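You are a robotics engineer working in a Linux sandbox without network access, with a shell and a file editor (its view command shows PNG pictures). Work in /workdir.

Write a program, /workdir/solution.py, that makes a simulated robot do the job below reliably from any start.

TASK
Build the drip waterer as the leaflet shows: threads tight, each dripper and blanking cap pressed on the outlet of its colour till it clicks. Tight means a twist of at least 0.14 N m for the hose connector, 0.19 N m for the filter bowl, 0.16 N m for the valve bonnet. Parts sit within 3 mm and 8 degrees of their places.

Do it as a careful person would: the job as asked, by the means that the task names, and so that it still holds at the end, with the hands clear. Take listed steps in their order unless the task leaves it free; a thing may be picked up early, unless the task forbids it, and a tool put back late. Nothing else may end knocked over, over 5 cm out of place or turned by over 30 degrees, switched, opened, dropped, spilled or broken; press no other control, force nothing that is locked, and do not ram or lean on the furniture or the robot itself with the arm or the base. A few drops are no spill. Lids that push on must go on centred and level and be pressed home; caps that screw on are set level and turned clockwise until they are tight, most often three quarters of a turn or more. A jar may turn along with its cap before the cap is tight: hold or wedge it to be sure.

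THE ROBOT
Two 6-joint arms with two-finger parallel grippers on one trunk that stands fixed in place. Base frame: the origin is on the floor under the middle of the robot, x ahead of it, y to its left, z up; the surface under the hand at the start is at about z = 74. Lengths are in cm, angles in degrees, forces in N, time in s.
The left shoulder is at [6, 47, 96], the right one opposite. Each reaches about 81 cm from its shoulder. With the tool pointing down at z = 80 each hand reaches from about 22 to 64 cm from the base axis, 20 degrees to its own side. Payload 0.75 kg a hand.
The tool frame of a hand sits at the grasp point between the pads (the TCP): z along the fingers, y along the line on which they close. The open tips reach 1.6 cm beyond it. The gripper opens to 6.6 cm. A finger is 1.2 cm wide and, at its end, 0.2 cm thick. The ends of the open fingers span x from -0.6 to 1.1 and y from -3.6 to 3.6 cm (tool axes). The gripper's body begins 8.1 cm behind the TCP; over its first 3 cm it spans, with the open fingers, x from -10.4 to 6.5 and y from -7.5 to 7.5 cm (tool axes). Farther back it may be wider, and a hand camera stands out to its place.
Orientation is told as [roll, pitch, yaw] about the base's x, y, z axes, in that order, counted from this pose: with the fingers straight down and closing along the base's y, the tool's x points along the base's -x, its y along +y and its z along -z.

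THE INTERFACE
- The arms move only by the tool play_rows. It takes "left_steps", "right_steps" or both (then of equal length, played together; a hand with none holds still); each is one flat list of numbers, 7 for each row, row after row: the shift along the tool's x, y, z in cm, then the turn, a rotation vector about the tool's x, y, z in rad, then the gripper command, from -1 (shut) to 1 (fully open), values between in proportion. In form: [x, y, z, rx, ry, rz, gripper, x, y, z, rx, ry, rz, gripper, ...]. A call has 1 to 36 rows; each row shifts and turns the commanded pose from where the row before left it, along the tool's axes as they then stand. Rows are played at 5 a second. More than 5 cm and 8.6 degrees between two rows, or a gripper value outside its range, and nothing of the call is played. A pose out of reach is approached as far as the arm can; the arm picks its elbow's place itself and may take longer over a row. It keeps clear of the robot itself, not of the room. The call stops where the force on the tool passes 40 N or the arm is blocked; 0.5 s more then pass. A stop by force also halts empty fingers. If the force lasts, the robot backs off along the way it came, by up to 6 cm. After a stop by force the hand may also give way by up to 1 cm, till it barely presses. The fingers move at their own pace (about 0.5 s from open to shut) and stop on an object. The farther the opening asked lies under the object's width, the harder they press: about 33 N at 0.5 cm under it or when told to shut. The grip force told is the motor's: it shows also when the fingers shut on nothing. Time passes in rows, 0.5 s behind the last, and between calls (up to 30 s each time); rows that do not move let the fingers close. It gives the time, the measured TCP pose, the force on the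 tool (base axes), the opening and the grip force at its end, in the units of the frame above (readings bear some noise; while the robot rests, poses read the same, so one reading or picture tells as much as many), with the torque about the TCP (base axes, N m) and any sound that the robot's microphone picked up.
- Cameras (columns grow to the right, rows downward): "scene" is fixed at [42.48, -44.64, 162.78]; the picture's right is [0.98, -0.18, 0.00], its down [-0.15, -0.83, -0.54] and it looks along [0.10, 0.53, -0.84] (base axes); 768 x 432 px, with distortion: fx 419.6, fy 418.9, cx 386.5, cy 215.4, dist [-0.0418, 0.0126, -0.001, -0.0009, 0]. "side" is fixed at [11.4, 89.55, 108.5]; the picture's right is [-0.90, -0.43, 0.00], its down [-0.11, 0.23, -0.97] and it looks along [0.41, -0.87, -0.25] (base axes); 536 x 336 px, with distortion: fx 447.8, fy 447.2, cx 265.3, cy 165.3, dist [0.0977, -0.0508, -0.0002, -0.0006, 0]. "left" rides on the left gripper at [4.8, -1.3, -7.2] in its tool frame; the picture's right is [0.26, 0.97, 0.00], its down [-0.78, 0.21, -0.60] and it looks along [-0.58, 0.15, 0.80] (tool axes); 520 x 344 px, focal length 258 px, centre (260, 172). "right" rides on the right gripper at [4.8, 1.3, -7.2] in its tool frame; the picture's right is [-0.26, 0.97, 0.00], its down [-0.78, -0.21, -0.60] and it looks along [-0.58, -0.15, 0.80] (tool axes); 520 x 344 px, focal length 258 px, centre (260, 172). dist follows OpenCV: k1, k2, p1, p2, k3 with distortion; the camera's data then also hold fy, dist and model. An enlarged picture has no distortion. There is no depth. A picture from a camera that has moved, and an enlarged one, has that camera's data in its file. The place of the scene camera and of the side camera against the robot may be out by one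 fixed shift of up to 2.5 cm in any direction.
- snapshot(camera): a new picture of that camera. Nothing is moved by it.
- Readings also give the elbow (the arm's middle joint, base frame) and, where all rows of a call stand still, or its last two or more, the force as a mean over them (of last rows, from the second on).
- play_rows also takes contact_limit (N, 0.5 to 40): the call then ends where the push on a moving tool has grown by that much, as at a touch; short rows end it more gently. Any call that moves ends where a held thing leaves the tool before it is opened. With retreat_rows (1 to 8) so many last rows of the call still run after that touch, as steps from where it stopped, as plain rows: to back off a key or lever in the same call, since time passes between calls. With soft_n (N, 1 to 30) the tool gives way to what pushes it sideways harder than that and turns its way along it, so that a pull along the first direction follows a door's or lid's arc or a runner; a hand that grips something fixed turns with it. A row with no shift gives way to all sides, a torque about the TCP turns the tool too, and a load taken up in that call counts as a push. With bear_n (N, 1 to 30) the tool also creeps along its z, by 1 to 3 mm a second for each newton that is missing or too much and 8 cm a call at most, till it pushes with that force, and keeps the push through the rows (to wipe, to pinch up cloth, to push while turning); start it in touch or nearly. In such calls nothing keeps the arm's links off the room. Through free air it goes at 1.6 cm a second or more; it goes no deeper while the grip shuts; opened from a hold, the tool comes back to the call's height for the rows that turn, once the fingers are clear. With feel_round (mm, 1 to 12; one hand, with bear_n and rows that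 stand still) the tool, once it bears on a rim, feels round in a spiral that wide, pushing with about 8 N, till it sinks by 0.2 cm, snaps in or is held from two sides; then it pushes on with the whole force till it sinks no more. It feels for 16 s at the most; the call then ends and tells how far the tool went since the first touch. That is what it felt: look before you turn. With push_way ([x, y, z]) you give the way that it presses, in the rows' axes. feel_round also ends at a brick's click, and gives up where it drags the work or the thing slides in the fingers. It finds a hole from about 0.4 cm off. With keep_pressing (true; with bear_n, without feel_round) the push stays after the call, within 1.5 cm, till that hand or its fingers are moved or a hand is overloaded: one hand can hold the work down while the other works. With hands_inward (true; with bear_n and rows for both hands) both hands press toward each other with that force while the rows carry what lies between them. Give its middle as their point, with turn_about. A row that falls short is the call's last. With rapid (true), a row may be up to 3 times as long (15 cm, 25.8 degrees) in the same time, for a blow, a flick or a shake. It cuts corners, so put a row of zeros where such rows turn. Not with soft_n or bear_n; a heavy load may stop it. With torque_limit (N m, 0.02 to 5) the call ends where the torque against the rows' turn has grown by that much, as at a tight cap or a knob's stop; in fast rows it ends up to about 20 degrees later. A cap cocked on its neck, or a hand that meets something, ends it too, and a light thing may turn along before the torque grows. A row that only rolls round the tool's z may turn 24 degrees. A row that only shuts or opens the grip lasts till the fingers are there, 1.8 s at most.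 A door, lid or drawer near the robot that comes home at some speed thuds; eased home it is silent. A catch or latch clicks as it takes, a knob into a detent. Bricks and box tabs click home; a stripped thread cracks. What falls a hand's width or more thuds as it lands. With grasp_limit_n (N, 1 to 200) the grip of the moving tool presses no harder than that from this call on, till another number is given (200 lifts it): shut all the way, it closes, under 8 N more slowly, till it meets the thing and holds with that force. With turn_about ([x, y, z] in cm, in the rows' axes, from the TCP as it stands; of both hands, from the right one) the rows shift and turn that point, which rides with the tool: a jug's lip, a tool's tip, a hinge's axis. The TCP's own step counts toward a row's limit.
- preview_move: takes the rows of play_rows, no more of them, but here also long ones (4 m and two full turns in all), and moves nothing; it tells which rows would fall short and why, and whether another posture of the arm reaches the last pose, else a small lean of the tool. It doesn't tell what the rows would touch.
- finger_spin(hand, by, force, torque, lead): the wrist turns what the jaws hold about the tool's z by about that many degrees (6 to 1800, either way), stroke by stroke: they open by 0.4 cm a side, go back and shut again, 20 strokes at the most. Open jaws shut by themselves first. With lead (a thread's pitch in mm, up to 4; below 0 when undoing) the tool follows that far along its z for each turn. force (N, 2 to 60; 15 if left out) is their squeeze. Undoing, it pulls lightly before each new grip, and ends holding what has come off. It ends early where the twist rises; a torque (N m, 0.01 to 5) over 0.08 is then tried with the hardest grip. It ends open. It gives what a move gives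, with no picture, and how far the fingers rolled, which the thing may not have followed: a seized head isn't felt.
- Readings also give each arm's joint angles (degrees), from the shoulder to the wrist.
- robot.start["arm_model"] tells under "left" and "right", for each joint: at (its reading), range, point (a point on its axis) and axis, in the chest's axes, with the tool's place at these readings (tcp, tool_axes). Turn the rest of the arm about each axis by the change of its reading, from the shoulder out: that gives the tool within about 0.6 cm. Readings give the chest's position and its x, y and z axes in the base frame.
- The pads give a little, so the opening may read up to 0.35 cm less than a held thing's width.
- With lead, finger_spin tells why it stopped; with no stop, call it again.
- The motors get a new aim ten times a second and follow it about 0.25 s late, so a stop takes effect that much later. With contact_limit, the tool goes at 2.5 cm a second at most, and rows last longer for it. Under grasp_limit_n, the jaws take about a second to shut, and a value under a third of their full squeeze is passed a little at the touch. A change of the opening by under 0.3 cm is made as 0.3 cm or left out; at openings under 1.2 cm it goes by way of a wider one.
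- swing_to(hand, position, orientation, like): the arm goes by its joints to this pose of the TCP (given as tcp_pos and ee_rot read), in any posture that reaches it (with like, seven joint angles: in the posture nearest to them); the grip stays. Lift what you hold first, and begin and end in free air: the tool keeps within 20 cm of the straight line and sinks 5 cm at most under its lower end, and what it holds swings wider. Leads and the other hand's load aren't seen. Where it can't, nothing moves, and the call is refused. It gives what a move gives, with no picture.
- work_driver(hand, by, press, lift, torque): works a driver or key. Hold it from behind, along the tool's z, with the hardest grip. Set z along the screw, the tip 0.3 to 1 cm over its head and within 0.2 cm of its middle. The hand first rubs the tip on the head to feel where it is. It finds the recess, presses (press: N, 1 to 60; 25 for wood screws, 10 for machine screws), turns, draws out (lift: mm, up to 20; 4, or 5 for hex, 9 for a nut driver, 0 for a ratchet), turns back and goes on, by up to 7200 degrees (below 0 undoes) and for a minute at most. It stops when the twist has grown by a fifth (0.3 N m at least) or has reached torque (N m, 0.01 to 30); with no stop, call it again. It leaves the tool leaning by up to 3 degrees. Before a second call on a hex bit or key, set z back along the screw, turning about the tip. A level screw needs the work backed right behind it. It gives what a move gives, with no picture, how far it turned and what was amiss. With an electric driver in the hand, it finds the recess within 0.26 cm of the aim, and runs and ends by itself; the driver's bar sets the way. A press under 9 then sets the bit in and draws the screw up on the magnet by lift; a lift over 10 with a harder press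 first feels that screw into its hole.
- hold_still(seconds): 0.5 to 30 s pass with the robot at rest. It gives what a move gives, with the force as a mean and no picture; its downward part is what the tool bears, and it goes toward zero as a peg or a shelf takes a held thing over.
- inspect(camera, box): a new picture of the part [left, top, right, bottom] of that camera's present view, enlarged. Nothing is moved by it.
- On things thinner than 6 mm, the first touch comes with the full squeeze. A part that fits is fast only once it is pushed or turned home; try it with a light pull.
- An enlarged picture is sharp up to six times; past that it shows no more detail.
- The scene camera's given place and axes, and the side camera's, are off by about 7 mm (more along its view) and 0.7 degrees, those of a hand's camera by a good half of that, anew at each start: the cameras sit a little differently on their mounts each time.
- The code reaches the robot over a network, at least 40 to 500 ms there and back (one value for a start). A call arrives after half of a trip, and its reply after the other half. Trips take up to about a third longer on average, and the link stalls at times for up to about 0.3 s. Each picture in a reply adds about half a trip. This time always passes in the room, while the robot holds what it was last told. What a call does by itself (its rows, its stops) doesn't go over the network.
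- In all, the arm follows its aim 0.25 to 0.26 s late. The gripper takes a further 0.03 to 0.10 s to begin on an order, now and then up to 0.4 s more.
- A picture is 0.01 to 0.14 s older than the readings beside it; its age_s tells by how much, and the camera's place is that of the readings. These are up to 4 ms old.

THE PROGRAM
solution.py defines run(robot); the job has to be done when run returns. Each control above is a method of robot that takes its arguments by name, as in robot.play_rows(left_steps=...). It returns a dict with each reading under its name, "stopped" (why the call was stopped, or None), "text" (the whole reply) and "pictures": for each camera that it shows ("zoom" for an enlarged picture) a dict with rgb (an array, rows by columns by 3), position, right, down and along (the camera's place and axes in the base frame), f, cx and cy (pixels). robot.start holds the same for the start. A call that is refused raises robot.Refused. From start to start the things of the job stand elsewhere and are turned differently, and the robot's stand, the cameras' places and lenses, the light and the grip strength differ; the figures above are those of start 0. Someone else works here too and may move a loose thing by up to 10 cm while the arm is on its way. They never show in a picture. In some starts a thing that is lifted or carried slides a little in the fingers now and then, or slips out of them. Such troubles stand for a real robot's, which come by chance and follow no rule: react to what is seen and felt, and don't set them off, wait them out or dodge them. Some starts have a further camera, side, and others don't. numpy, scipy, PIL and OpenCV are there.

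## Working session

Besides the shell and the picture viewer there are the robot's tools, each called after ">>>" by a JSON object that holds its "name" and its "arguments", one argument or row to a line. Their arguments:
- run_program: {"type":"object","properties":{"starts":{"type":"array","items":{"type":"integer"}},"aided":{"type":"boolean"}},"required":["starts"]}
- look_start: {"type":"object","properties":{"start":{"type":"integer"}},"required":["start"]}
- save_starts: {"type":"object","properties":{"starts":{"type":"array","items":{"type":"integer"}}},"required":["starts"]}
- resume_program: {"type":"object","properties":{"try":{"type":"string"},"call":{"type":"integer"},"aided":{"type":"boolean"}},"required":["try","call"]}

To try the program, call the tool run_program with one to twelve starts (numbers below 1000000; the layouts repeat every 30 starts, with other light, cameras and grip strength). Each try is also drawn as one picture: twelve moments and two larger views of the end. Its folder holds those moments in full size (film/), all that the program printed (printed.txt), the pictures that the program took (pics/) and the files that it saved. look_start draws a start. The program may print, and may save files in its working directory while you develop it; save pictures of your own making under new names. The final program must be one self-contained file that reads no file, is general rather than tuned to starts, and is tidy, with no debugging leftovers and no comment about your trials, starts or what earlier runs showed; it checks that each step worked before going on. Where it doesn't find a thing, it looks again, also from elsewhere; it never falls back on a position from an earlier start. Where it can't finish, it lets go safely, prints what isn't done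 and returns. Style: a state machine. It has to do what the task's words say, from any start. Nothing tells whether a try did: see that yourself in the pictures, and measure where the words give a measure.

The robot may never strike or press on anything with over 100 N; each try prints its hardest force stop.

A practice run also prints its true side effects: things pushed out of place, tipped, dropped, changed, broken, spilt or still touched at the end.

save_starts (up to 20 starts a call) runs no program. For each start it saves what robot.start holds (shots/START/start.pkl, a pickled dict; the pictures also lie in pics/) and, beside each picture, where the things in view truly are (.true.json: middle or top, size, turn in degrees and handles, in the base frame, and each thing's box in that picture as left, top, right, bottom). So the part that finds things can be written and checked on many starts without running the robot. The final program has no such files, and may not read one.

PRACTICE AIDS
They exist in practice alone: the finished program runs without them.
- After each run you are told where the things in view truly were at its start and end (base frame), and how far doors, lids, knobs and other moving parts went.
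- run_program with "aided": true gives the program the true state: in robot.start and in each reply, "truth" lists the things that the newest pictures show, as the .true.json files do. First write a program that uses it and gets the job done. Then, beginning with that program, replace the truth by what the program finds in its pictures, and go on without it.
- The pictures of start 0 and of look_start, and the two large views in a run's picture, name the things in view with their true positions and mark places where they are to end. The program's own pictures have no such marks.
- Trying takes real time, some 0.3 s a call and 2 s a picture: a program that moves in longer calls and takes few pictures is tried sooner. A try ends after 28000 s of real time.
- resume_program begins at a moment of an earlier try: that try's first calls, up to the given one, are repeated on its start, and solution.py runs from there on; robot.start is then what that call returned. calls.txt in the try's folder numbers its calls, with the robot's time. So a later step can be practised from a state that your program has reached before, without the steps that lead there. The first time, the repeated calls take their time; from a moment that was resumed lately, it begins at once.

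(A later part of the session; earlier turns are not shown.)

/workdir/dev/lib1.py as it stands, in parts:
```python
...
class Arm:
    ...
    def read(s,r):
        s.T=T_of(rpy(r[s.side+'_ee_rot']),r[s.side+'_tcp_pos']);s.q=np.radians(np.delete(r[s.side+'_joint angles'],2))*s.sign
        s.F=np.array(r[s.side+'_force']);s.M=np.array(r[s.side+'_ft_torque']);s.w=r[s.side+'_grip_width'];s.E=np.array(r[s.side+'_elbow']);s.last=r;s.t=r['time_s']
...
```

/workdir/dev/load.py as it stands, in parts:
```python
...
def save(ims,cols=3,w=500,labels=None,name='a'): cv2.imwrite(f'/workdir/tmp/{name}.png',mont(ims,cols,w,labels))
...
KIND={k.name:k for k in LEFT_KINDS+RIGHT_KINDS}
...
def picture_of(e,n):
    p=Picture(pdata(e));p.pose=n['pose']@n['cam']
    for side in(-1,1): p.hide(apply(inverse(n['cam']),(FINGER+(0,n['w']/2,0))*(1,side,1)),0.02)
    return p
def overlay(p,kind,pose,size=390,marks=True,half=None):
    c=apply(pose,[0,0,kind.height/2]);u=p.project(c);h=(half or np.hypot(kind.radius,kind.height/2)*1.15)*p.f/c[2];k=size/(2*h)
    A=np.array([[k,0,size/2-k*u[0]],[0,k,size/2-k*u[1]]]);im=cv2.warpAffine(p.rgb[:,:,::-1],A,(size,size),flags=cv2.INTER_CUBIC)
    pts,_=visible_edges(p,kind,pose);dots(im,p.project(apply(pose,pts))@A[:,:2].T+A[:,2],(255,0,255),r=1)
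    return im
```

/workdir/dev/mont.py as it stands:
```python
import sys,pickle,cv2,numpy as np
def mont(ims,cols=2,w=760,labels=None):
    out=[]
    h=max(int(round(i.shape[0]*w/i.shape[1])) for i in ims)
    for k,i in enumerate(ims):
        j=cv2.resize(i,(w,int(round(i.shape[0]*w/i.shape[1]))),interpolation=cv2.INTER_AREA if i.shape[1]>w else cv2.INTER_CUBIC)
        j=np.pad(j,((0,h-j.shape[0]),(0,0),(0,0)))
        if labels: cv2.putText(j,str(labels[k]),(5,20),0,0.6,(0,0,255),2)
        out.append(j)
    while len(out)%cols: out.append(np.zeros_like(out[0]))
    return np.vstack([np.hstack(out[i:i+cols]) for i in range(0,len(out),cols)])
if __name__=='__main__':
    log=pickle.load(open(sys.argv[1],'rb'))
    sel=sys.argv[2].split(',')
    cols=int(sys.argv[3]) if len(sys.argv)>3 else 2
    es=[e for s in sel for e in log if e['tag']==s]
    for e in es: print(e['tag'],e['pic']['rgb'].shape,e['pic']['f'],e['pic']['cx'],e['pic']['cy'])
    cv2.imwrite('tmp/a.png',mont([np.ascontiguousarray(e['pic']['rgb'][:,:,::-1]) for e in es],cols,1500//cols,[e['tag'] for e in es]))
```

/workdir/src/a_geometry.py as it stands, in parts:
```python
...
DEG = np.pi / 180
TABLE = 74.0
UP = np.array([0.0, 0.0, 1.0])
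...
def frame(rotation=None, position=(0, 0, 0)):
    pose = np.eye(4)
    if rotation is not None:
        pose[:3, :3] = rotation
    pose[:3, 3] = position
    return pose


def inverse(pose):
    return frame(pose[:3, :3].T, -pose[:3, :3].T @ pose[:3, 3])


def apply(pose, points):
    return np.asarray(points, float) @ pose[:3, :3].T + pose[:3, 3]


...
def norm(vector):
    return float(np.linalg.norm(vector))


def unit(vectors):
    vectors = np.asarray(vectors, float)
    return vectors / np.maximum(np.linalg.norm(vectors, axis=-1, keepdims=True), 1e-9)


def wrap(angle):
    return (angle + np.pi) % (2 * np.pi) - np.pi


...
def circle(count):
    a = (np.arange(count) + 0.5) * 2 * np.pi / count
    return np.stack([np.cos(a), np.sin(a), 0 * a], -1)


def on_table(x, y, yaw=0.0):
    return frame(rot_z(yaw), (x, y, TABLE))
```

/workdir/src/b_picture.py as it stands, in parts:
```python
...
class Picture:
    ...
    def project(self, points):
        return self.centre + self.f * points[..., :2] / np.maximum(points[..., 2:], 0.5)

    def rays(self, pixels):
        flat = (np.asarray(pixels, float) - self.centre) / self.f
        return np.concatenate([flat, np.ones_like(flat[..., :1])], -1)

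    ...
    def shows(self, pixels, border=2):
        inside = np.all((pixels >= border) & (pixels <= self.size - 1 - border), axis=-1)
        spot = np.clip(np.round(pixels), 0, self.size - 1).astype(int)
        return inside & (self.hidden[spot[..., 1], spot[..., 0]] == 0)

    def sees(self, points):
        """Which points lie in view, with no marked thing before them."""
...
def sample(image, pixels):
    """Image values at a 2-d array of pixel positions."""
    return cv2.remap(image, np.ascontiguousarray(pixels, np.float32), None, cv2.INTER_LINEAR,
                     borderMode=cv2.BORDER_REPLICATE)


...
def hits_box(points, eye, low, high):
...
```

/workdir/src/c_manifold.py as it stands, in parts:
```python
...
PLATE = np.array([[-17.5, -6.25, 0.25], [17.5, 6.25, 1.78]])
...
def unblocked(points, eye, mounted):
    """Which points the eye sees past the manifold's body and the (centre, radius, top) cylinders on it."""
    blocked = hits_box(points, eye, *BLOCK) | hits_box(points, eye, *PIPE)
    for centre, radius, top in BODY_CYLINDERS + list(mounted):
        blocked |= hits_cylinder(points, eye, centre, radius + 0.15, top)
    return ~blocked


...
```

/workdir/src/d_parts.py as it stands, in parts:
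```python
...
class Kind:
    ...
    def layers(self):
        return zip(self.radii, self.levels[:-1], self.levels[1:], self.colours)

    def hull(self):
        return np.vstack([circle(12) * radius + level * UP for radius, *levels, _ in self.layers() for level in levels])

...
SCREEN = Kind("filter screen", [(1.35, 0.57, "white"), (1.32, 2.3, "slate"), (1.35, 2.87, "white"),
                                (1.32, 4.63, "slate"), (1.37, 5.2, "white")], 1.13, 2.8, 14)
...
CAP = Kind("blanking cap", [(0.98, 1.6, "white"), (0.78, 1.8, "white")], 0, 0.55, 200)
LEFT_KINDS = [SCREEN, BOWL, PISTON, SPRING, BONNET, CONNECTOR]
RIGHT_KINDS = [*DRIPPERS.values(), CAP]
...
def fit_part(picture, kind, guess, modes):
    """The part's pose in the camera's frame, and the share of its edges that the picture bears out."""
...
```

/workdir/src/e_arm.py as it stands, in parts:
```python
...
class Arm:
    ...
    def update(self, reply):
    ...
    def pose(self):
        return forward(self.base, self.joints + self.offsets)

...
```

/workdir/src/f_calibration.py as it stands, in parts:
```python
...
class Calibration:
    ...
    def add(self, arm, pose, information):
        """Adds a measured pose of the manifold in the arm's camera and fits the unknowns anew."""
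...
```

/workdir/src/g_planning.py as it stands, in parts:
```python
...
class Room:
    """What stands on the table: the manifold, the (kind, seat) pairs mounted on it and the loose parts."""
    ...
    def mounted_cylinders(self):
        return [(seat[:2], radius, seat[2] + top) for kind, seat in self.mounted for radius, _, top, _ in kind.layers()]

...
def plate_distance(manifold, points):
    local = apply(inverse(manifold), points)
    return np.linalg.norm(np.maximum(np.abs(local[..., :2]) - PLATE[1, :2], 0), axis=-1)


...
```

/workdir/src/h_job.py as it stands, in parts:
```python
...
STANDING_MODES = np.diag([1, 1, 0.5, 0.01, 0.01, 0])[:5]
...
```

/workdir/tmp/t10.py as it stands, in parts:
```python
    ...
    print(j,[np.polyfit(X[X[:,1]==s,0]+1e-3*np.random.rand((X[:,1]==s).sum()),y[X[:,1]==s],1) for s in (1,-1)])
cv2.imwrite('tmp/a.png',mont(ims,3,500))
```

```bash
cd /workdir && cat > tmp/stats.py <<'E'
exec(open('/workdir/dev/load.py').read())
def cast(kind, eye, rays):
    flat=(rays[:,:2]**2).sum(1).clip(1e-9); mid=-(rays[:,:2]@eye[:2])/flat; gap=eye[:2]@eye[:2]-mid**2*flat
    rise=np.where(np.abs(rays[:,2])<1e-6,1e-6,rays[:,2])
    best=np.full(len(rays),np.inf);lay=np.full(len(rays),-1);top=np.zeros(len(rays),bool)
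    for k,(r,lo,hi,_) in enumerate(kind.layers()):
        half=np.sqrt(np.maximum(r*r-gap,0)/flat);a,b=np.sort([(lo-eye[2])/rise,(hi-eye[2])/rise],0)
        t=np.maximum(a,mid-half);hit=(t<np.minimum(b,mid+half))&(t<best)
        best[hit],lay[hit],top[hit]=t[hit],k,(a>mid-half)[hit]
    p=eye+rays*np.where(lay>=0,best,0)[:,None]
    hole=top&(lay==len(kind.radii)-1)&(np.linalg.norm(p[:,:2],axis=1)<kind.bore)
    return lay,top,hole
def table_colour(p,M):
    g=np.stack(np.meshgrid(np.arange(31,72,1.),np.arange(-45,60,1.),[TABLE]),-1).reshape(-1,3)
    g=g[plate_distance(M,g)>3];c=apply(inverse(p.pose),g);px=p.project(c);ok=p.shows(px)&(c[:,2]>3)
    if ok.sum()<10: return None
    return np.median(sample(p.colour,px[ok][None])[0],0)
rows=[];labels={}
for f in sorted(glob.glob('/workdir/data/02[45]*.pkl')):
    D=pickle.load(open(f,'rb'))
    for i,d in enumerate(D):
        tag=d['e']['tag'].split(' ')[0]
        if tag not in('survey','approach'): continue
        p=picture_of(d['e'],d['n']);T=table_colour(p,d['n']['M'])
        if T is None: continue
        for t in d['parts']:
            if t['foot']>74.5: continue
            k=KIND[t['name']];G=inverse(p.pose)@on_table(*t['c'][:2])
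            H=apply(G,k.hull())
            if not p.sees(H).all() or H[:,2].max()>50: continue
            G2,s=fit_part(p,k,G,STANDING_MODES*(.3,.3,.2,1,1,1))
            labels[(d['run'],d['e']['n'],t['name'],round(t['c'][0]))]=((p.pose@G2)[:3,3],s)
            if s<.45: continue
            px=p.project(apply(G2,k.hull()));lo=np.floor(px.min(0)).astype(int)-2;hi=np.ceil(px.max(0)).astype(int)+3;lo=lo.clip(0);hi=np.minimum(hi,p.size)
            U=np.stack(np.meshgrid(np.arange(lo[0],hi[0]),np.arange(lo[1],hi[1])),-1);I=inverse(G2)
            lay,top,hole=cast(k,I[:3,3],p.rays(U.reshape(-1,2))@I[:3,:3].T)
            code=np.where(lay<0,-1,np.where(hole,99,lay*2+top)).reshape(U.shape[:2]);col=p.colour[lo[1]:hi[1],lo[0]:hi[0]]
            for c in np.unique(code):
                m=cv2.erode((code==c).astype(np.uint8),np.ones((3,3)))>0
                if c>=0 and m.sum()>=4:
                    v=col[m];v=v[np.random.permutation(len(v))[:25]]
                    rows.append((k.name,'hole' if c==99 else k.colours[c//2]+('T' if c%2 else 'S'),v,T,d['run'],d['n']['side']))
pickle.dump((rows,labels),open('/workdir/tmp/rows.pkl','wb'))
E
time python3 tmp/stats.py; cat > tmp/stats2.py <<'E'
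exec(open('/workdir/dev/load.py').read())
rows,labels=pickle.load(open('/workdir/tmp/rows.pkl','rb'))
Ts={}
for r in rows: Ts.setdefault((r[4],r[5]),[]).append(r[3])
for k,v in Ts.items(): print(k[0][4:],k[1][0],np.median(v,0).round(),np.std(v,0)[0].round(),end='; ')
print()
G={}
for r in rows: G.setdefault((r[0],r[1]),[]).append(r[2]/r[3])
for k in sorted(G):
    c=np.vstack(G[k]);s=c.sum(1);q=lambda x:np.percentile(x,[5,50,95])
    print('%-15s %-8s'%k,len(G[k]),'rg',q((c[:,0]-c[:,1])/s),'yb',q(((c[:,0]+c[:,1])/2-c[:,2])/s),'max',q(c.max(1)))
E
python3 tmp/stats2.py
```

```text
start0 l [191. 184. 176.] 8.0; start0 r [207. 201. 191.] 10.0; start1 l [199. 191. 176.] 13.0; start1 r [204. 196. 185.] 14.0; start10 l [191. 183. 170.] 8.0; start10 r [199. 190. 176.] 6.0; start3 l [215. 195. 176.] 13.0; start3 r [201. 192. 182.] 8.0; start4 l [170. 153. 138.] 11.0; start4 r [182. 178. 168.] 8.0; start6 l [188. 180. 161.] 12.0; start6 r [197. 196. 182.] 14.0; start7 l [189. 178. 166.] 9.0; start7 r [177. 167. 159.] 18.0; start9 l [179. 171. 150.] 8.0; start9 r [229. 210. 184.] 7.0; start12 l [171. 164. 147.] 10.0; start12 r [177. 168. 150.] 18.0; start13 l [189. 185. 175.] 15.0; start13 r [192. 184. 175.] 12.0; start15 l [210. 199. 185.] 9.0; start15 r [194. 179. 163.] 9.0; start16 l [195. 186. 169.] 11.0; start16 r [197. 194. 180.] 7.0; start17 l [182. 173. 158.] 9.0; start17 r [168. 163. 155.] 11.0; start18 l [178. 179. 170.] 9.0; start18 r [171. 165. 156.] 9.0; start21 l [195. 188. 174.] 11.0; start21 r [191. 186. 175.] 9.0; start24 l [193. 181. 170.] 16.0; start24 r [207. 191. 180.] 11.0; start34 l [209. 203. 190.] 7.0; start34 r [228. 221. 208.] 9.0; start37 l [206. 191. 175.] 7.0; start37 r [211. 198. 182.] 19.0; 
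blanking cap    whiteS   292 rg [-0.01 -0.    0.01] yb [-0.04 -0.02  0.01] max [0.58 0.84 1.14]
blanking cap    whiteT   343 rg [-0.02 -0.01 -0.  ] yb [-0.05 -0.03 -0.02] max [1.   1.29 1.42]
blue dripper    blueS    162 rg [-0.17 -0.13 -0.07] yb [-0.59 -0.44 -0.27] max [0.4  0.62 0.99]
blue dripper    blueT    122 rg [-0.15 -0.13 -0.09] yb [-0.47 -0.4  -0.3 ] max [0.71 0.93 1.1 ]
filter bowl     tealS    67 rg [-0.29 -0.25 -0.18] yb [-0.2  -0.16 -0.1 ] max [0.42 0.66 0.86]
filter bowl     tealT    106 rg [-0.29 -0.26 -0.19] yb [-0.22 -0.19 -0.13] max [0.7  0.96 1.07]
filter screen   hole     60 rg [-0.06 -0.03  0.01] yb [-0.13 -0.07  0.01] max [0.04 0.28 0.56]
filter screen   slateS   119 rg [-0.01 -0.    0.01] yb [-0.02 -0.    0.02] max [0.37 0.55 0.69]
filter screen   whiteS   81 rg [-0.02 -0.01  0.  ] yb [-0.04 -0.02 -0.  ] max [0.9  1.24 1.49]
filter screen   whiteT   46 rg [-0.03 -0.02 -0.01] yb [-0.06 -0.04 -0.03] max [1.2  1.4  1.61]
green dripper   greenS   107 rg [-0.47 -0.31 -0.15] yb [0.08 0.14 0.2 ] max [0.28 0.4  0.57]
green dripper   greenT   113 rg [-0.32 -0.27 -0.21] yb [0.02 0.06 0.11] max [0.49 0.62 0.77]
hose connector  blackS   5 rg [0.25 0.28 0.36] yb [0.22 0.25 0.31] max [0.57 0.76 0.98]
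hose connector  hole     110 rg [0.44 0.75 0.95] yb [0.33 0.46 0.5 ] max [0.09 0.22 0.4 ]
hose connector  orangeS  273 rg [0.24 0.33 0.48] yb [0.21 0.3  0.41] max [0.56 0.8  1.04]
hose connector  orangeT  264 rg [0.16 0.3  0.41] yb [0.15 0.26 0.36] max [0.67 0.93 1.17]
red dripper     redS     177 rg [0.29 0.52 0.73] yb [0.17 0.28 0.38] max [0.4  0.59 0.79]
red dripper     redT     175 rg [0.32 0.42 0.51] yb [0.13 0.2  0.26] max [0.67 0.82 0.98]
valve bonnet    greyS    125 rg [-0.03 -0.02 -0.  ] yb [-0.07 -0.04 -0.02] max [0.53 0.87 1.15]
valve bonnet    greyT    142 rg [-0.03 -0.02 -0.01] yb [-0.08 -0.06 -0.03] max [0.92 1.16 1.29]
valve piston    blackS   17 rg [0.36 0.52 0.71] yb [0.43 0.48 0.5 ] max [0.04 0.08 0.18]
valve piston    brassS   261 rg [0.12 0.17 0.33] yb [0.25 0.36 0.48] max [0.32 0.56 0.79]
valve piston    brassT   196 rg [0.02 0.09 0.21] yb [0.19 0.28 0.43] max [0.4  0.77 1.18]
valve spring    hole     133 rg [-0.04 -0.01  0.01] yb [-0.1  -0.04  0.  ] max [0.08 0.52 1.04]
valve spring    steelS   136 rg [-0.02 -0.01  0.01] yb [-0.06 -0.03  0.01] max [0.53 0.86 1.21]
valve spring    steelT   27 rg [-0.04 -0.02 -0.01] yb [-0.08 -0.06 -0.03] max [0.58 1.17 1.47]
yellow dripper  yellowS  153 rg [0.05 0.1  0.14] yb [0.23 0.32 0.39] max [0.55 0.77 1.05]
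yellow dripper  yellowT  157 rg [0.02 0.05 0.09] yb [0.18 0.26 0.31] max [0.88 1.03 1.71]
real	1m35.508s
user	1m30.929s
sys	0m2.390s
```

```bash
cd /workdir && rm -f tmp/a.png && cat > tmp/crops.py <<'E'
exec(open('/workdir/dev/load.py').read())
rows,labels=pickle.load(open('/workdir/tmp/rows.pkl','rb'))
names=['valve spring','blanking cap','valve bonnet','filter screen','valve piston','yellow dripper']
rng=np.random.default_rng(1);ims={n:[] for n in names}
for f in sorted(glob.glob('/workdir/data/02[45]*.pkl'))[::1]:
    D=pickle.load(open(f,'rb'))
    for nm in names:
        ks=[k for k in labels if k[0]==D[0]['run'] and k[2]==nm]
        if not ks: continue
        k=ks[rng.integers(len(ks))];d=[d for d in D if d['e']['n']==k[1]][0];p=picture_of(d['e'],d['n']);kind=KIND[nm]
        c=apply(inverse(p.pose),labels[k][0]+kind.height/2*UP);u=p.project(c);h=(np.hypot(kind.radius,kind.height/2)+.8)*p.f/c[2];s=110/(2*h)
        im=cv2.warpAffine(p.rgb[:,:,::-1],np.array([[s,0,55-s*u[0]],[0,s,55-s*u[1]]]),(110,110),flags=cv2.INTER_CUBIC)
        cv2.putText(im,'%d %.2f'%(c[2],labels[k][1]),(1,10),0,.35,(0,0,255));ims[nm].append(im)
cv2.imwrite('tmp/a.png',np.vstack([np.hstack(ims[n][:14]) for n in names]))
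E
python3 tmp/crops.py
```

```text
(no output)
```

View /workdir/tmp/a.png

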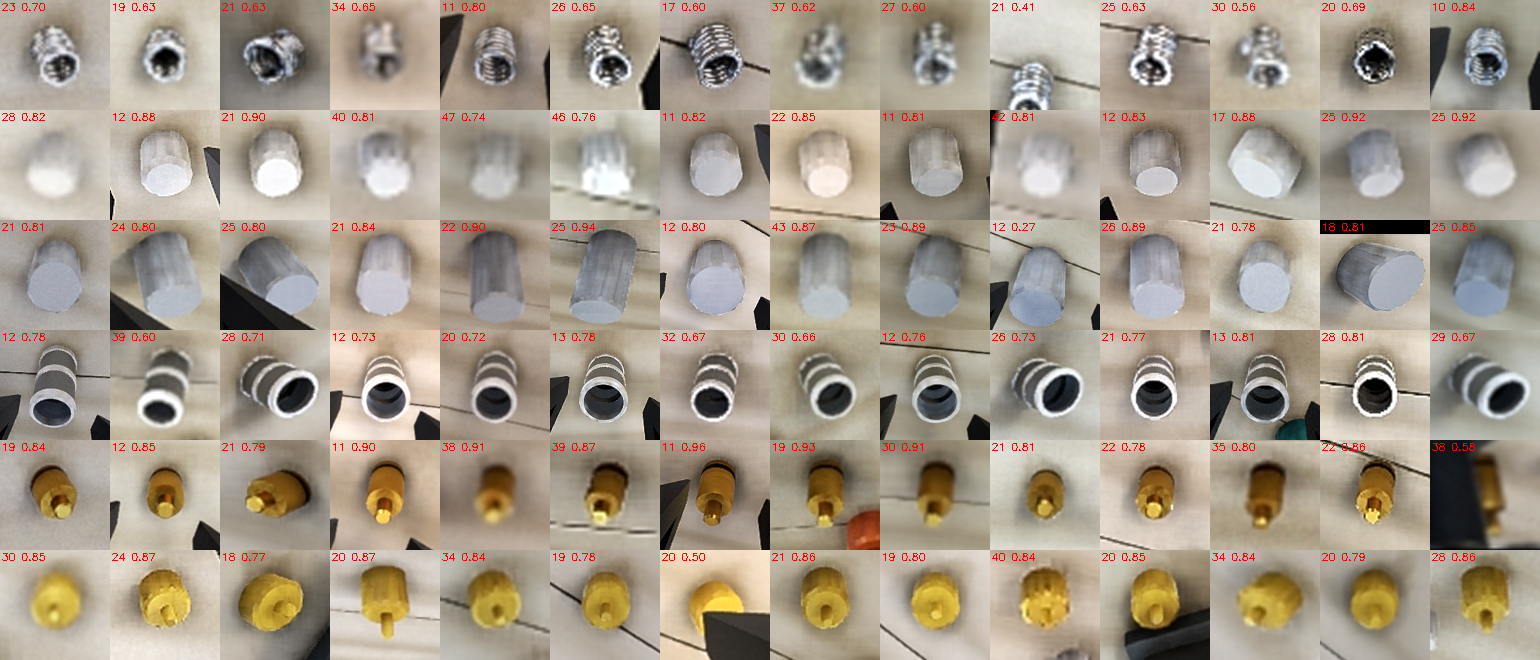

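```bash
cd /workdir && cat > tmp/find1.py <<'E'
# Hue and its tolerance in degrees, for colours taken against the table's.
HUES = {"red": (26, 8), "orange": (42, 9), "brass": (66, 13), "yellow": (76, 9), "green": (160, 22),
        "teal": (215, 14), "blue": (253, 13)}
TABLE_AREA = np.array([[27.0, -55.0], [82.0, 68.0]])

def ramp(values, zero, one):
    return np.clip((values - zero) / (one - zero), 0, 1)

def shade_of(colours):
    """Hue, saturation, yellowness and lightness of colours that are divided by the table's."""
    r, g, b = np.moveaxis(colours, -1, 0)
    red, yellow = (r - g) / (r + g + b + 0.05), ((r + g) / 2 - b) / (r + g + b + 0.05)
    return np.arctan2(yellow, red), np.hypot(red, yellow), yellow, colours.max(-1)

def table_points(picture, level):
    """Where the rays of all pixels meet the level."""
    rays = picture.rays(np.stack(np.meshgrid(*map(np.arange, picture.size)), -1)) @ picture.pose[:3, :3].T
    return picture.pose[:3, 3] + rays * (level - picture.pose[2, 3]) / np.minimum(rays[..., 2:], -0.05)

def colour_maps(picture, room):
    floor = table_points(picture, TABLE)
    scale = picture.f / (picture.pose[2, 3] - TABLE) * 0.8
    bare = (np.all((floor[..., :2] > TABLE_AREA[0]) & (floor[..., :2] < TABLE_AREA[1]-(10,0)), axis=-1) & (picture.hidden == 0)
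            & (plate_distance(room.manifold, floor) > 1) & (picture.value > 70))
    if bare.sum()<200: return None
    typical = np.median(picture.colour[bare], axis=0)
    hue, saturation, yellow, light = shade_of(picture.colour / typical)
    wood = (bare & (saturation < 0.07) & (light > 0.45)).astype(np.float32)[..., None]
    sums = cv2.resize(cv2.GaussianBlur(np.dstack([picture.colour * wood, wood])[::4, ::4], (0, 0), 2.5 * scale / 4), picture.size)
    local = (sums[..., :3] + 0.003 * typical) / (sums[..., 3:] + 0.003)
    hue, saturation, yellow, light = shade_of(picture.colour / local)
    maps = {name: ramp(np.abs(wrap(hue - middle * DEG)), 1.6 * spread * DEG, 0.7 * spread * DEG) * ramp(saturation, 0.09, 0.16) * ramp(light, .1, .25)
            for name, (middle, spread) in HUES.items()}
    plain = ramp(saturation, 0.17, 0.12)
    rough = np.sqrt(np.maximum(cv2.GaussianBlur(light ** 2, (0, 0), 0.15 * scale) - cv2.GaussianBlur(light, (0, 0), 0.15 * scale) ** 2, 0))
    maps.update(white=plain * ramp(light, 1.02, 1.17) * ramp(yellow, 0.01, -0.01),
                pale=plain * ramp(yellow, 0.012, -0.015) * ramp(light, 0.35, 0.5),
                grey=plain * ramp(yellow, -0.012, -0.035) * ramp(light, 0.35, 0.5),
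                slate=plain * ramp(light, 0.95, 0.75) * ramp(light, 0.15, 0.3),
                black=ramp(light, 0.8, 0.5),
                steel=plain * ramp(rough, 0.05, 0.13) * ramp(yellow, 0.025, -0.005),
                wood=ramp(saturation, .13, .09) * ramp(yellow, -0.035, -0.02) * ramp(light, 0.25, 0.4) * ramp(light, 1.3, 1.2))
    return {k: v.astype(np.float32) for k, v in maps.items()}

def probes(kind):
    """Points on the side that faces +x and on the top, with colours and (flank, top) areas; and points just outside."""
    rows = []
    for k, (radius, low, high, colour) in enumerate(kind.layers()):
        count = max(1, int(round((high - low) / 0.6)))
        for level in low + (np.arange(count) + 0.5) / count * (high - low):
            for share in (-0.7, -0.25, 0.25, 0.7):
                rows.append((radius * np.sqrt(1 - share ** 2), radius * share, level, colour, radius / 2 * (high - low) / count, 0))
        inner = kind.radii[k + 1:].max(initial=kind.bore)
        if radius > inner + 0.1:
            rings = [(radius + inner) / 2] if radius - inner < 0.6 else [inner + .3 * (radius - inner), inner + .75 * (radius - inner)]
            for r in rings:
                rows += [(*(r * way[:2]), high, colour, 0, np.pi * (radius ** 2 - inner ** 2) / 8 * r / sum(rings)) for way in circle(8)]
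    if kind.bore:
        rows += [(*(0.5 * kind.bore * way[:2]), kind.height, "black", 0, np.pi * kind.bore ** 2 / 4) for way in circle(4)]
    body = np.flatnonzero(kind.radii > 0.7 * kind.radius)[-1]; top = kind.levels[body + 1]
    out = [(*((kind.radius + 0.35) * way[:2]), 0 if way[0] > 0 else top) for way in circle(12) if way[0] > -.9 or kind.height - top < .3]
    out += [(0, side * (kind.radius + 0.35), top * share) for side in (-1, 1) for share in (0.3, 0.7)]
    return np.array([r[:3] for r in rows]), np.array([r[3] for r in rows]), np.array([r[4:] for r in rows]), np.array(out)
CAP.colours = ["pale", "white"]
PROBES = {k: probes(k) for k in LEFT_KINDS + RIGHT_KINDS}
KEY = {k: k.colours[-1] for k in PROBES}

def match(picture, maps, room, kind, feet):
    points, colours, areas, outside = PROBES[kind]
    eye = picture.pose[:3, 3]
    sight = unit(eye - feet - kind.height / 2 * UP)
    toward = unit(sight * (1, 1, 0))
    axes = np.stack([toward, np.cross(UP, toward), np.broadcast_to(UP, toward.shape)], 1)
    placed = feet[:, None] + np.vstack([points, outside]) @ axes
    pixels = picture.project(apply(inverse(picture.pose), placed))
    local = inverse(room.manifold)
    flat, e = apply(local, placed.reshape(-1, 3)), apply(local, eye)
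    seen = picture.shows(pixels) & (unblocked(flat, e, room.mounted_cylinders()) & ~hits_box(flat, e, *PLATE)).reshape(pixels.shape[:2])
    n = len(points)
    weights = np.stack([np.linalg.norm(sight[:, :2], axis=1), sight[:, 2]], 1) @ areas.T
    inside = np.zeros(weights.shape)
    for colour in set(colours):
        inside[:, colours == colour] = sample(maps[colour], pixels[:, :n][:, colours == colour])
    share = (weights * seen[:, :n]).sum(1) / weights.sum(1)
    fill = (inside * weights * seen[:, :n]).sum(1) / np.maximum((weights * seen[:, :n]).sum(1), 1e-6)
    count = np.maximum(seen[:, n:].sum(1), 1)
    spill = (sample(maps[KEY[kind]], pixels[:, n:]) * seen[:, n:]).sum(1) / count
    wood = (sample(maps["wood"], pixels[:, n:]) * seen[:, n:]).sum(1) / count
    key = ((inside * weights * seen[:, :n])[:, colours == KEY[kind]]).sum(1) / np.maximum((weights * seen[:, :n])[:, colours == KEY[kind]].sum(1), 1e-6)
    return np.stack([share, fill, key, spill, wood], 1)

def candidates(picture, room, maps, kind):
    grid = np.stack(np.meshgrid(*[np.arange(*span, 0.3) for span in TABLE_AREA.T], [TABLE]), -1).reshape(-1, 3)
    grid = grid[(np.linalg.norm(grid - picture.pose[:3, 3], axis=1) < 55)]
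    points, colours, areas, _ = PROBES[kind]
    tops = apply(inverse(picture.pose), grid + kind.levels[np.flatnonzero(kind.radii > 0.7 * kind.radius)[-1] + 1] * UP)
    px = picture.project(tops); ok = picture.shows(px) & (tops[:, 2] > 3) & (plate_distance(room.manifold, grid) > kind.radius - .3)
    grid, px = grid[ok], px[ok]
    scale = picture.f / (picture.pose[2, 3] - TABLE) * 0.8
    soft = cv2.GaussianBlur(maps[KEY[kind]] * (picture.hidden == 0), (0, 0), 0.5 * kind.radius * scale)
    v = soft[px[:, 1].astype(int), px[:, 0].astype(int)]
    grid = grid[v > (0.1 if kind is SCREEN else 0.25)]
    if not len(grid): return []
    F = np.vstack([match(picture, maps, room, kind, g) for g in np.array_split(grid, 1 + len(grid) // 2000)])
    s = np.where(F[:, 0] > 0.5, (F[:, 1] + F[:, 2]) / 2 - F[:, 3] - 0.3 * (1 - F[:, 4]) - .2*(1-F[:,0]), -1)
    out = []
    for _ in range(4):
        k = s.argmax()
        if s[k] < 0.15: break
        out.append((grid[k], s[k], F[k])); s[np.linalg.norm(grid - grid[k], axis=1) < 2 * kind.radius] = -1
    return out
E
cat > tmp/ev1.py <<'E'
exec(open('/workdir/dev/load.py').read());exec(open('/workdir/tmp/find1.py').read())
rows,labels=pickle.load(open('/workdir/tmp/rows.pkl','rb'))
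res=[];t0=time.time();np_=0
files=sorted(glob.glob('/workdir/data/02[45]*.pkl'))[int(sys.argv[1])::2]
for f in files:
    D=pickle.load(open(f,'rb'));last=None
    for i,d in enumerate(D):
        tag=d['e']['tag'].split(' ')[0]
        if tag not in('survey','approach') or d['n']['w']<6.3: continue
        if tag=='approach' and i%2: continue
        p=picture_of(d['e'],d['n']);room=Room(d['n']['M'],[(KIND[k],s) for k,s in d['n']['mounted']]);maps=colour_maps(p,room)
        if maps is None: continue
        np_+=1
        tr=[t for t in d['parts'] if t['foot']<74.5]
        for k in PROBES:
            C=candidates(p,room,maps,k);hit=set()
            for g,s,F in C:
                G,sup=fit_part(p,k,inverse(p.pose)@frame(None,g),STANDING_MODES*(.2,.2,.1,1,1,1))
                near=min(tr,key=lambda t:norm(t['c'][:2]-g[:2]),default=None)
                lab='none' if near is None or norm(near['c'][:2]-g[:2])>KIND[near['name']].radius+k.radius+1 else near['name']
                same=[t for t in tr if t['name']==k.name and norm(t['c'][:2]-g[:2])<1.0]
                if same: lab='TRUE';hit.add(id(same[0]))
                res.append(dict(run=d['run'],i=i,kind=k.name,g=g,s=s,F=F,sup=sup,lab=lab,dist=norm(g-p.pose[:3,3]),G=p.pose@G))
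            for t in tr:
                if t['name']==k.name and id(t) not in hit:
                    g=np.append(t['c'][:2],TABLE);F=match(p,maps,room,k,g[None])[0]
                    if F[0]>.8 and norm(g-p.pose[:3,3])<52 and apply(inverse(p.pose),g)[2]>3: res.append(dict(run=d['run'],i=i,kind=k.name,g=g,s=-1,F=F,sup=0,lab='MISS',dist=norm(g-p.pose[:3,3])))
pickle.dump(res,open(f'/workdir/tmp/ev{sys.argv[1]}.pkl','wb'));print(np_,(time.time()-t0)/np_)
E
export OMP_NUM_THREADS=1 OPENBLAS_NUM_THREADS=1; python3 tmp/ev1.py 0 & python3 tmp/ev1.py 1; wait
cat > tmp/ev2.py <<'E'
exec(open('/workdir/dev/load.py').read())
res=pickle.load(open('tmp/ev0.pkl','rb'))+pickle.load(open('tmp/ev1.pkl','rb'))
for k in KIND:
    R=[r for r in res if r['kind']==k];T=[r for r in R if r['lab']=='TRUE'];q=lambda L,f,p:np.percentile([r[f] for r in L],p) if L else ''
    N=[r for r in R if r['lab']=='none'];O=[r for r in R if r['lab'] not in('none','TRUE','MISS')]
    print('%-15s'%k,'T',len(T),'miss',sum(r['lab']=='MISS' for r in R),'s',q(T,'s',[2,10,50]),'sup',q(T,'sup',[2,10,50]),'| none',len(N),q(N,'s',[90,100]),q(N,'sup',[50,90]),'| other',len(O),q(O,'s',[90,100]),q(O,'sup',[50,90]))
E
python3 tmp/ev2.py
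```

```text
102 2.7467155783784154
104 2.98671562396563
filter screen   T 23 miss 9 s [0.19 0.27 0.51] sup [0.34 0.58 0.66] | none 411 [0.28 0.38] [0.3  0.41] | other 179 [0.35 0.44] [0.34 0.5 ]
filter bowl     T 40 miss 1 s [0.84 0.91 0.95] sup [0.78 0.8  0.84] | none 0   | other 4 [0.84 0.96] [0.35 0.68]
valve piston    T 53 miss 2 s [0.58 0.82 0.88] sup [0.71 0.78 0.86] | none 42 [0.41 0.44] [0.45 0.55] | other 120 [0.7  0.97] [0.49 0.63]
valve spring    T 56 miss 6 s [0.57 0.62 0.77] sup [0.39 0.51 0.65] | none 602 [0.43 0.66] [0.3  0.46] | other 108 [0.4  0.83] [0.44 0.58]
valve bonnet    T 48 miss 6 s [0.53 0.56 0.79] sup [0.71 0.79 0.87] | none 220 [0.42 0.57] [0.32 0.43] | other 56 [0.47 0.89] [0.39 0.7 ]
hose connector  T 65 miss 6 s [0.73 0.9  0.96] sup [0.68 0.74 0.8 ] | none 3 [0.23 0.23] [0.31 0.39] | other 20 [0.95 1.  ] [0.42 0.81]
red dripper     T 49 miss 4 s [0.45 0.86 0.91] sup [0.63 0.73 0.81] | none 39 [0.29 0.38] [0.4  0.48] | other 28 [0.92 0.97] [0.41 0.79]
green dripper   T 40 miss 4 s [0.61 0.77 0.82] sup [0.55 0.68 0.79] | none 2 [0.2 0.2] [0.35 0.46] | other 18 [0.83 0.92] [0.38 0.8 ]
yellow dripper  T 45 miss 1 s [0.52 0.84 0.91] sup [0.7  0.77 0.84] | none 13 [0.29 0.3 ] [0.48 0.53] | other 66 [0.42 0.92] [0.52 0.62]
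blue dripper    T 42 miss 12 s [0.72 0.86 0.91] sup [0.57 0.78 0.84] | none 20 [0.32 0.34] [0.45 0.53] | other 53 [0.95 0.97] [0.41 0.88]
blanking cap    T 115 miss 25 s [0.56 0.8  0.89] sup [0.67 0.73 0.83] | none 598 [0.62 0.81] [0.22 0.39] | other 111 [0.87 0.97] [0.33 0.85]
```

```bash
cd /workdir && rm -f tmp/a.png && cat > tmp/ev2.py <<'E'
exec(open('/workdir/dev/load.py').read())
res=pickle.load(open('tmp/ev0.pkl','rb'))+pickle.load(open('tmp/ev1.pkl','rb'))
for r in res:
    if r['lab']==r['kind'] and not any(o['run']==r['run'] and o['i']==r['i'] and o['kind']==r['kind'] and o['s']>r['s'] and norm(o['g']-r['g'])<6 for o in res): r['lab']='TRUE'
    r['t']=r['s']+r['sup']
for r in res:
    if r['lab']=='MISS' and any(o['run']==r['run'] and o['i']==r['i'] and o['kind']==r['kind'] and o['lab']=='TRUE' and norm(o['g']-r['g'])<2.5 for o in res): r['lab']='x'
show=[]
for k in KIND:
    R=[r for r in res if r['kind']==k];T=[r for r in R if r['lab']=='TRUE'];q=lambda L,f,p:np.percentile([r[f] for r in L],p) if L else ''
    N=[r for r in R if r['lab']=='none'];O=[r for r in R if r['lab'] not in('none','TRUE','MISS','x')];Ms=[r for r in R if r['lab']=='MISS']
    print('%-15s'%k,'T',len(T),'miss',len(Ms),q(T,'t',[0,5,10,50]),'| none',len(N),q(N,'t',[90,99,100]),'| other',len(O),q(O,'t',[90,100]))
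    if k in sys.argv[1:]: show+=sorted(T,key=lambda r:r['t'])[:4]+(Ms+[None]*2)[:2]+sorted(N+O,key=lambda r:-r['t'])[:4]
ims=[];C={}
for r in show:
    if r is None: ims.append(np.zeros((150,150,3),np.uint8));continue
    D=C.setdefault(r['run'],None) or pickle.load(open(f"data/{r['run']}.pkl",'rb'));C[r['run']]=D;d=D[r['i']];p=picture_of(d['e'],d['n']);k=KIND[r['kind']]
    im=overlay(p,k,inverse(p.pose)@r.get('G',frame(None,r['g'])),150,half=np.hypot(k.radius,k.height/2)+1.5)
    cv2.putText(im,'%s %d %.2f %.2f'%(r['lab'][-6:],r['dist'],r['s'],r['sup']),(1,10),0,.38,(0,0,255));cv2.putText(im,' '.join('%.2f'%x for x in r['F']).replace('0.','.'),(1,146),0,.38,(255,0,0));ims.append(im)
if ims: save(ims,10,150)
E
python3 tmp/ev2.py 'filter screen' 'valve spring' 'valve bonnet' 'blanking cap' 'valve piston' 'yellow dripper' 'blue dripper'
```

```text
filter screen   T 28 miss 4 [0.39 0.72 0.77 1.12] | none 411 [0.65 0.74 0.8 ] | other 174 [0.81 0.93]
filter bowl     T 42 miss 0 [0.78 1.67 1.71 1.78] | none 0  | other 2 [0.56 0.57]
valve piston    T 57 miss 0 [0.99 1.45 1.63 1.75] | none 42 [0.86 0.91 0.91] | other 116 [1.24 1.46]
valve spring    T 62 miss 0 [0.86 1.09 1.12 1.4 ] | none 602 [0.83 1.   1.19] | other 102 [0.89 1.04]
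valve bonnet    T 58 miss 0 [0.28 0.95 1.31 1.64] | none 220 [0.78 0.89 0.93] | other 46 [0.85 0.97]
hose connector  T 74 miss 0 [0.43 1.48 1.6  1.76] | none 3 [0.6  0.62 0.62] | other 11 [0.64 0.65]
red dripper     T 55 miss 0 [0.82 1.21 1.57 1.71] | none 39 [0.76 0.81 0.82] | other 22 [0.73 0.75]
green dripper   T 45 miss 0 [0.49 1.43 1.47 1.62] | none 2 [0.62 0.64 0.64] | other 13 [0.69 0.78]
yellow dripper  T 49 miss 0 [1.02 1.18 1.41 1.74] | none 13 [0.77 0.82 0.83] | other 62 [0.98 1.12]
blue dripper    T 61 miss 0 [0.69 0.78 0.86 1.75] | none 20 [0.83 0.87 0.87] | other 34 [0.7  0.79]
blanking cap    T 139 miss 2 [1.05 1.53 1.57 1.72] | none 598 [0.96 1.11 1.25] | other 87 [1.08 1.3 ]
```

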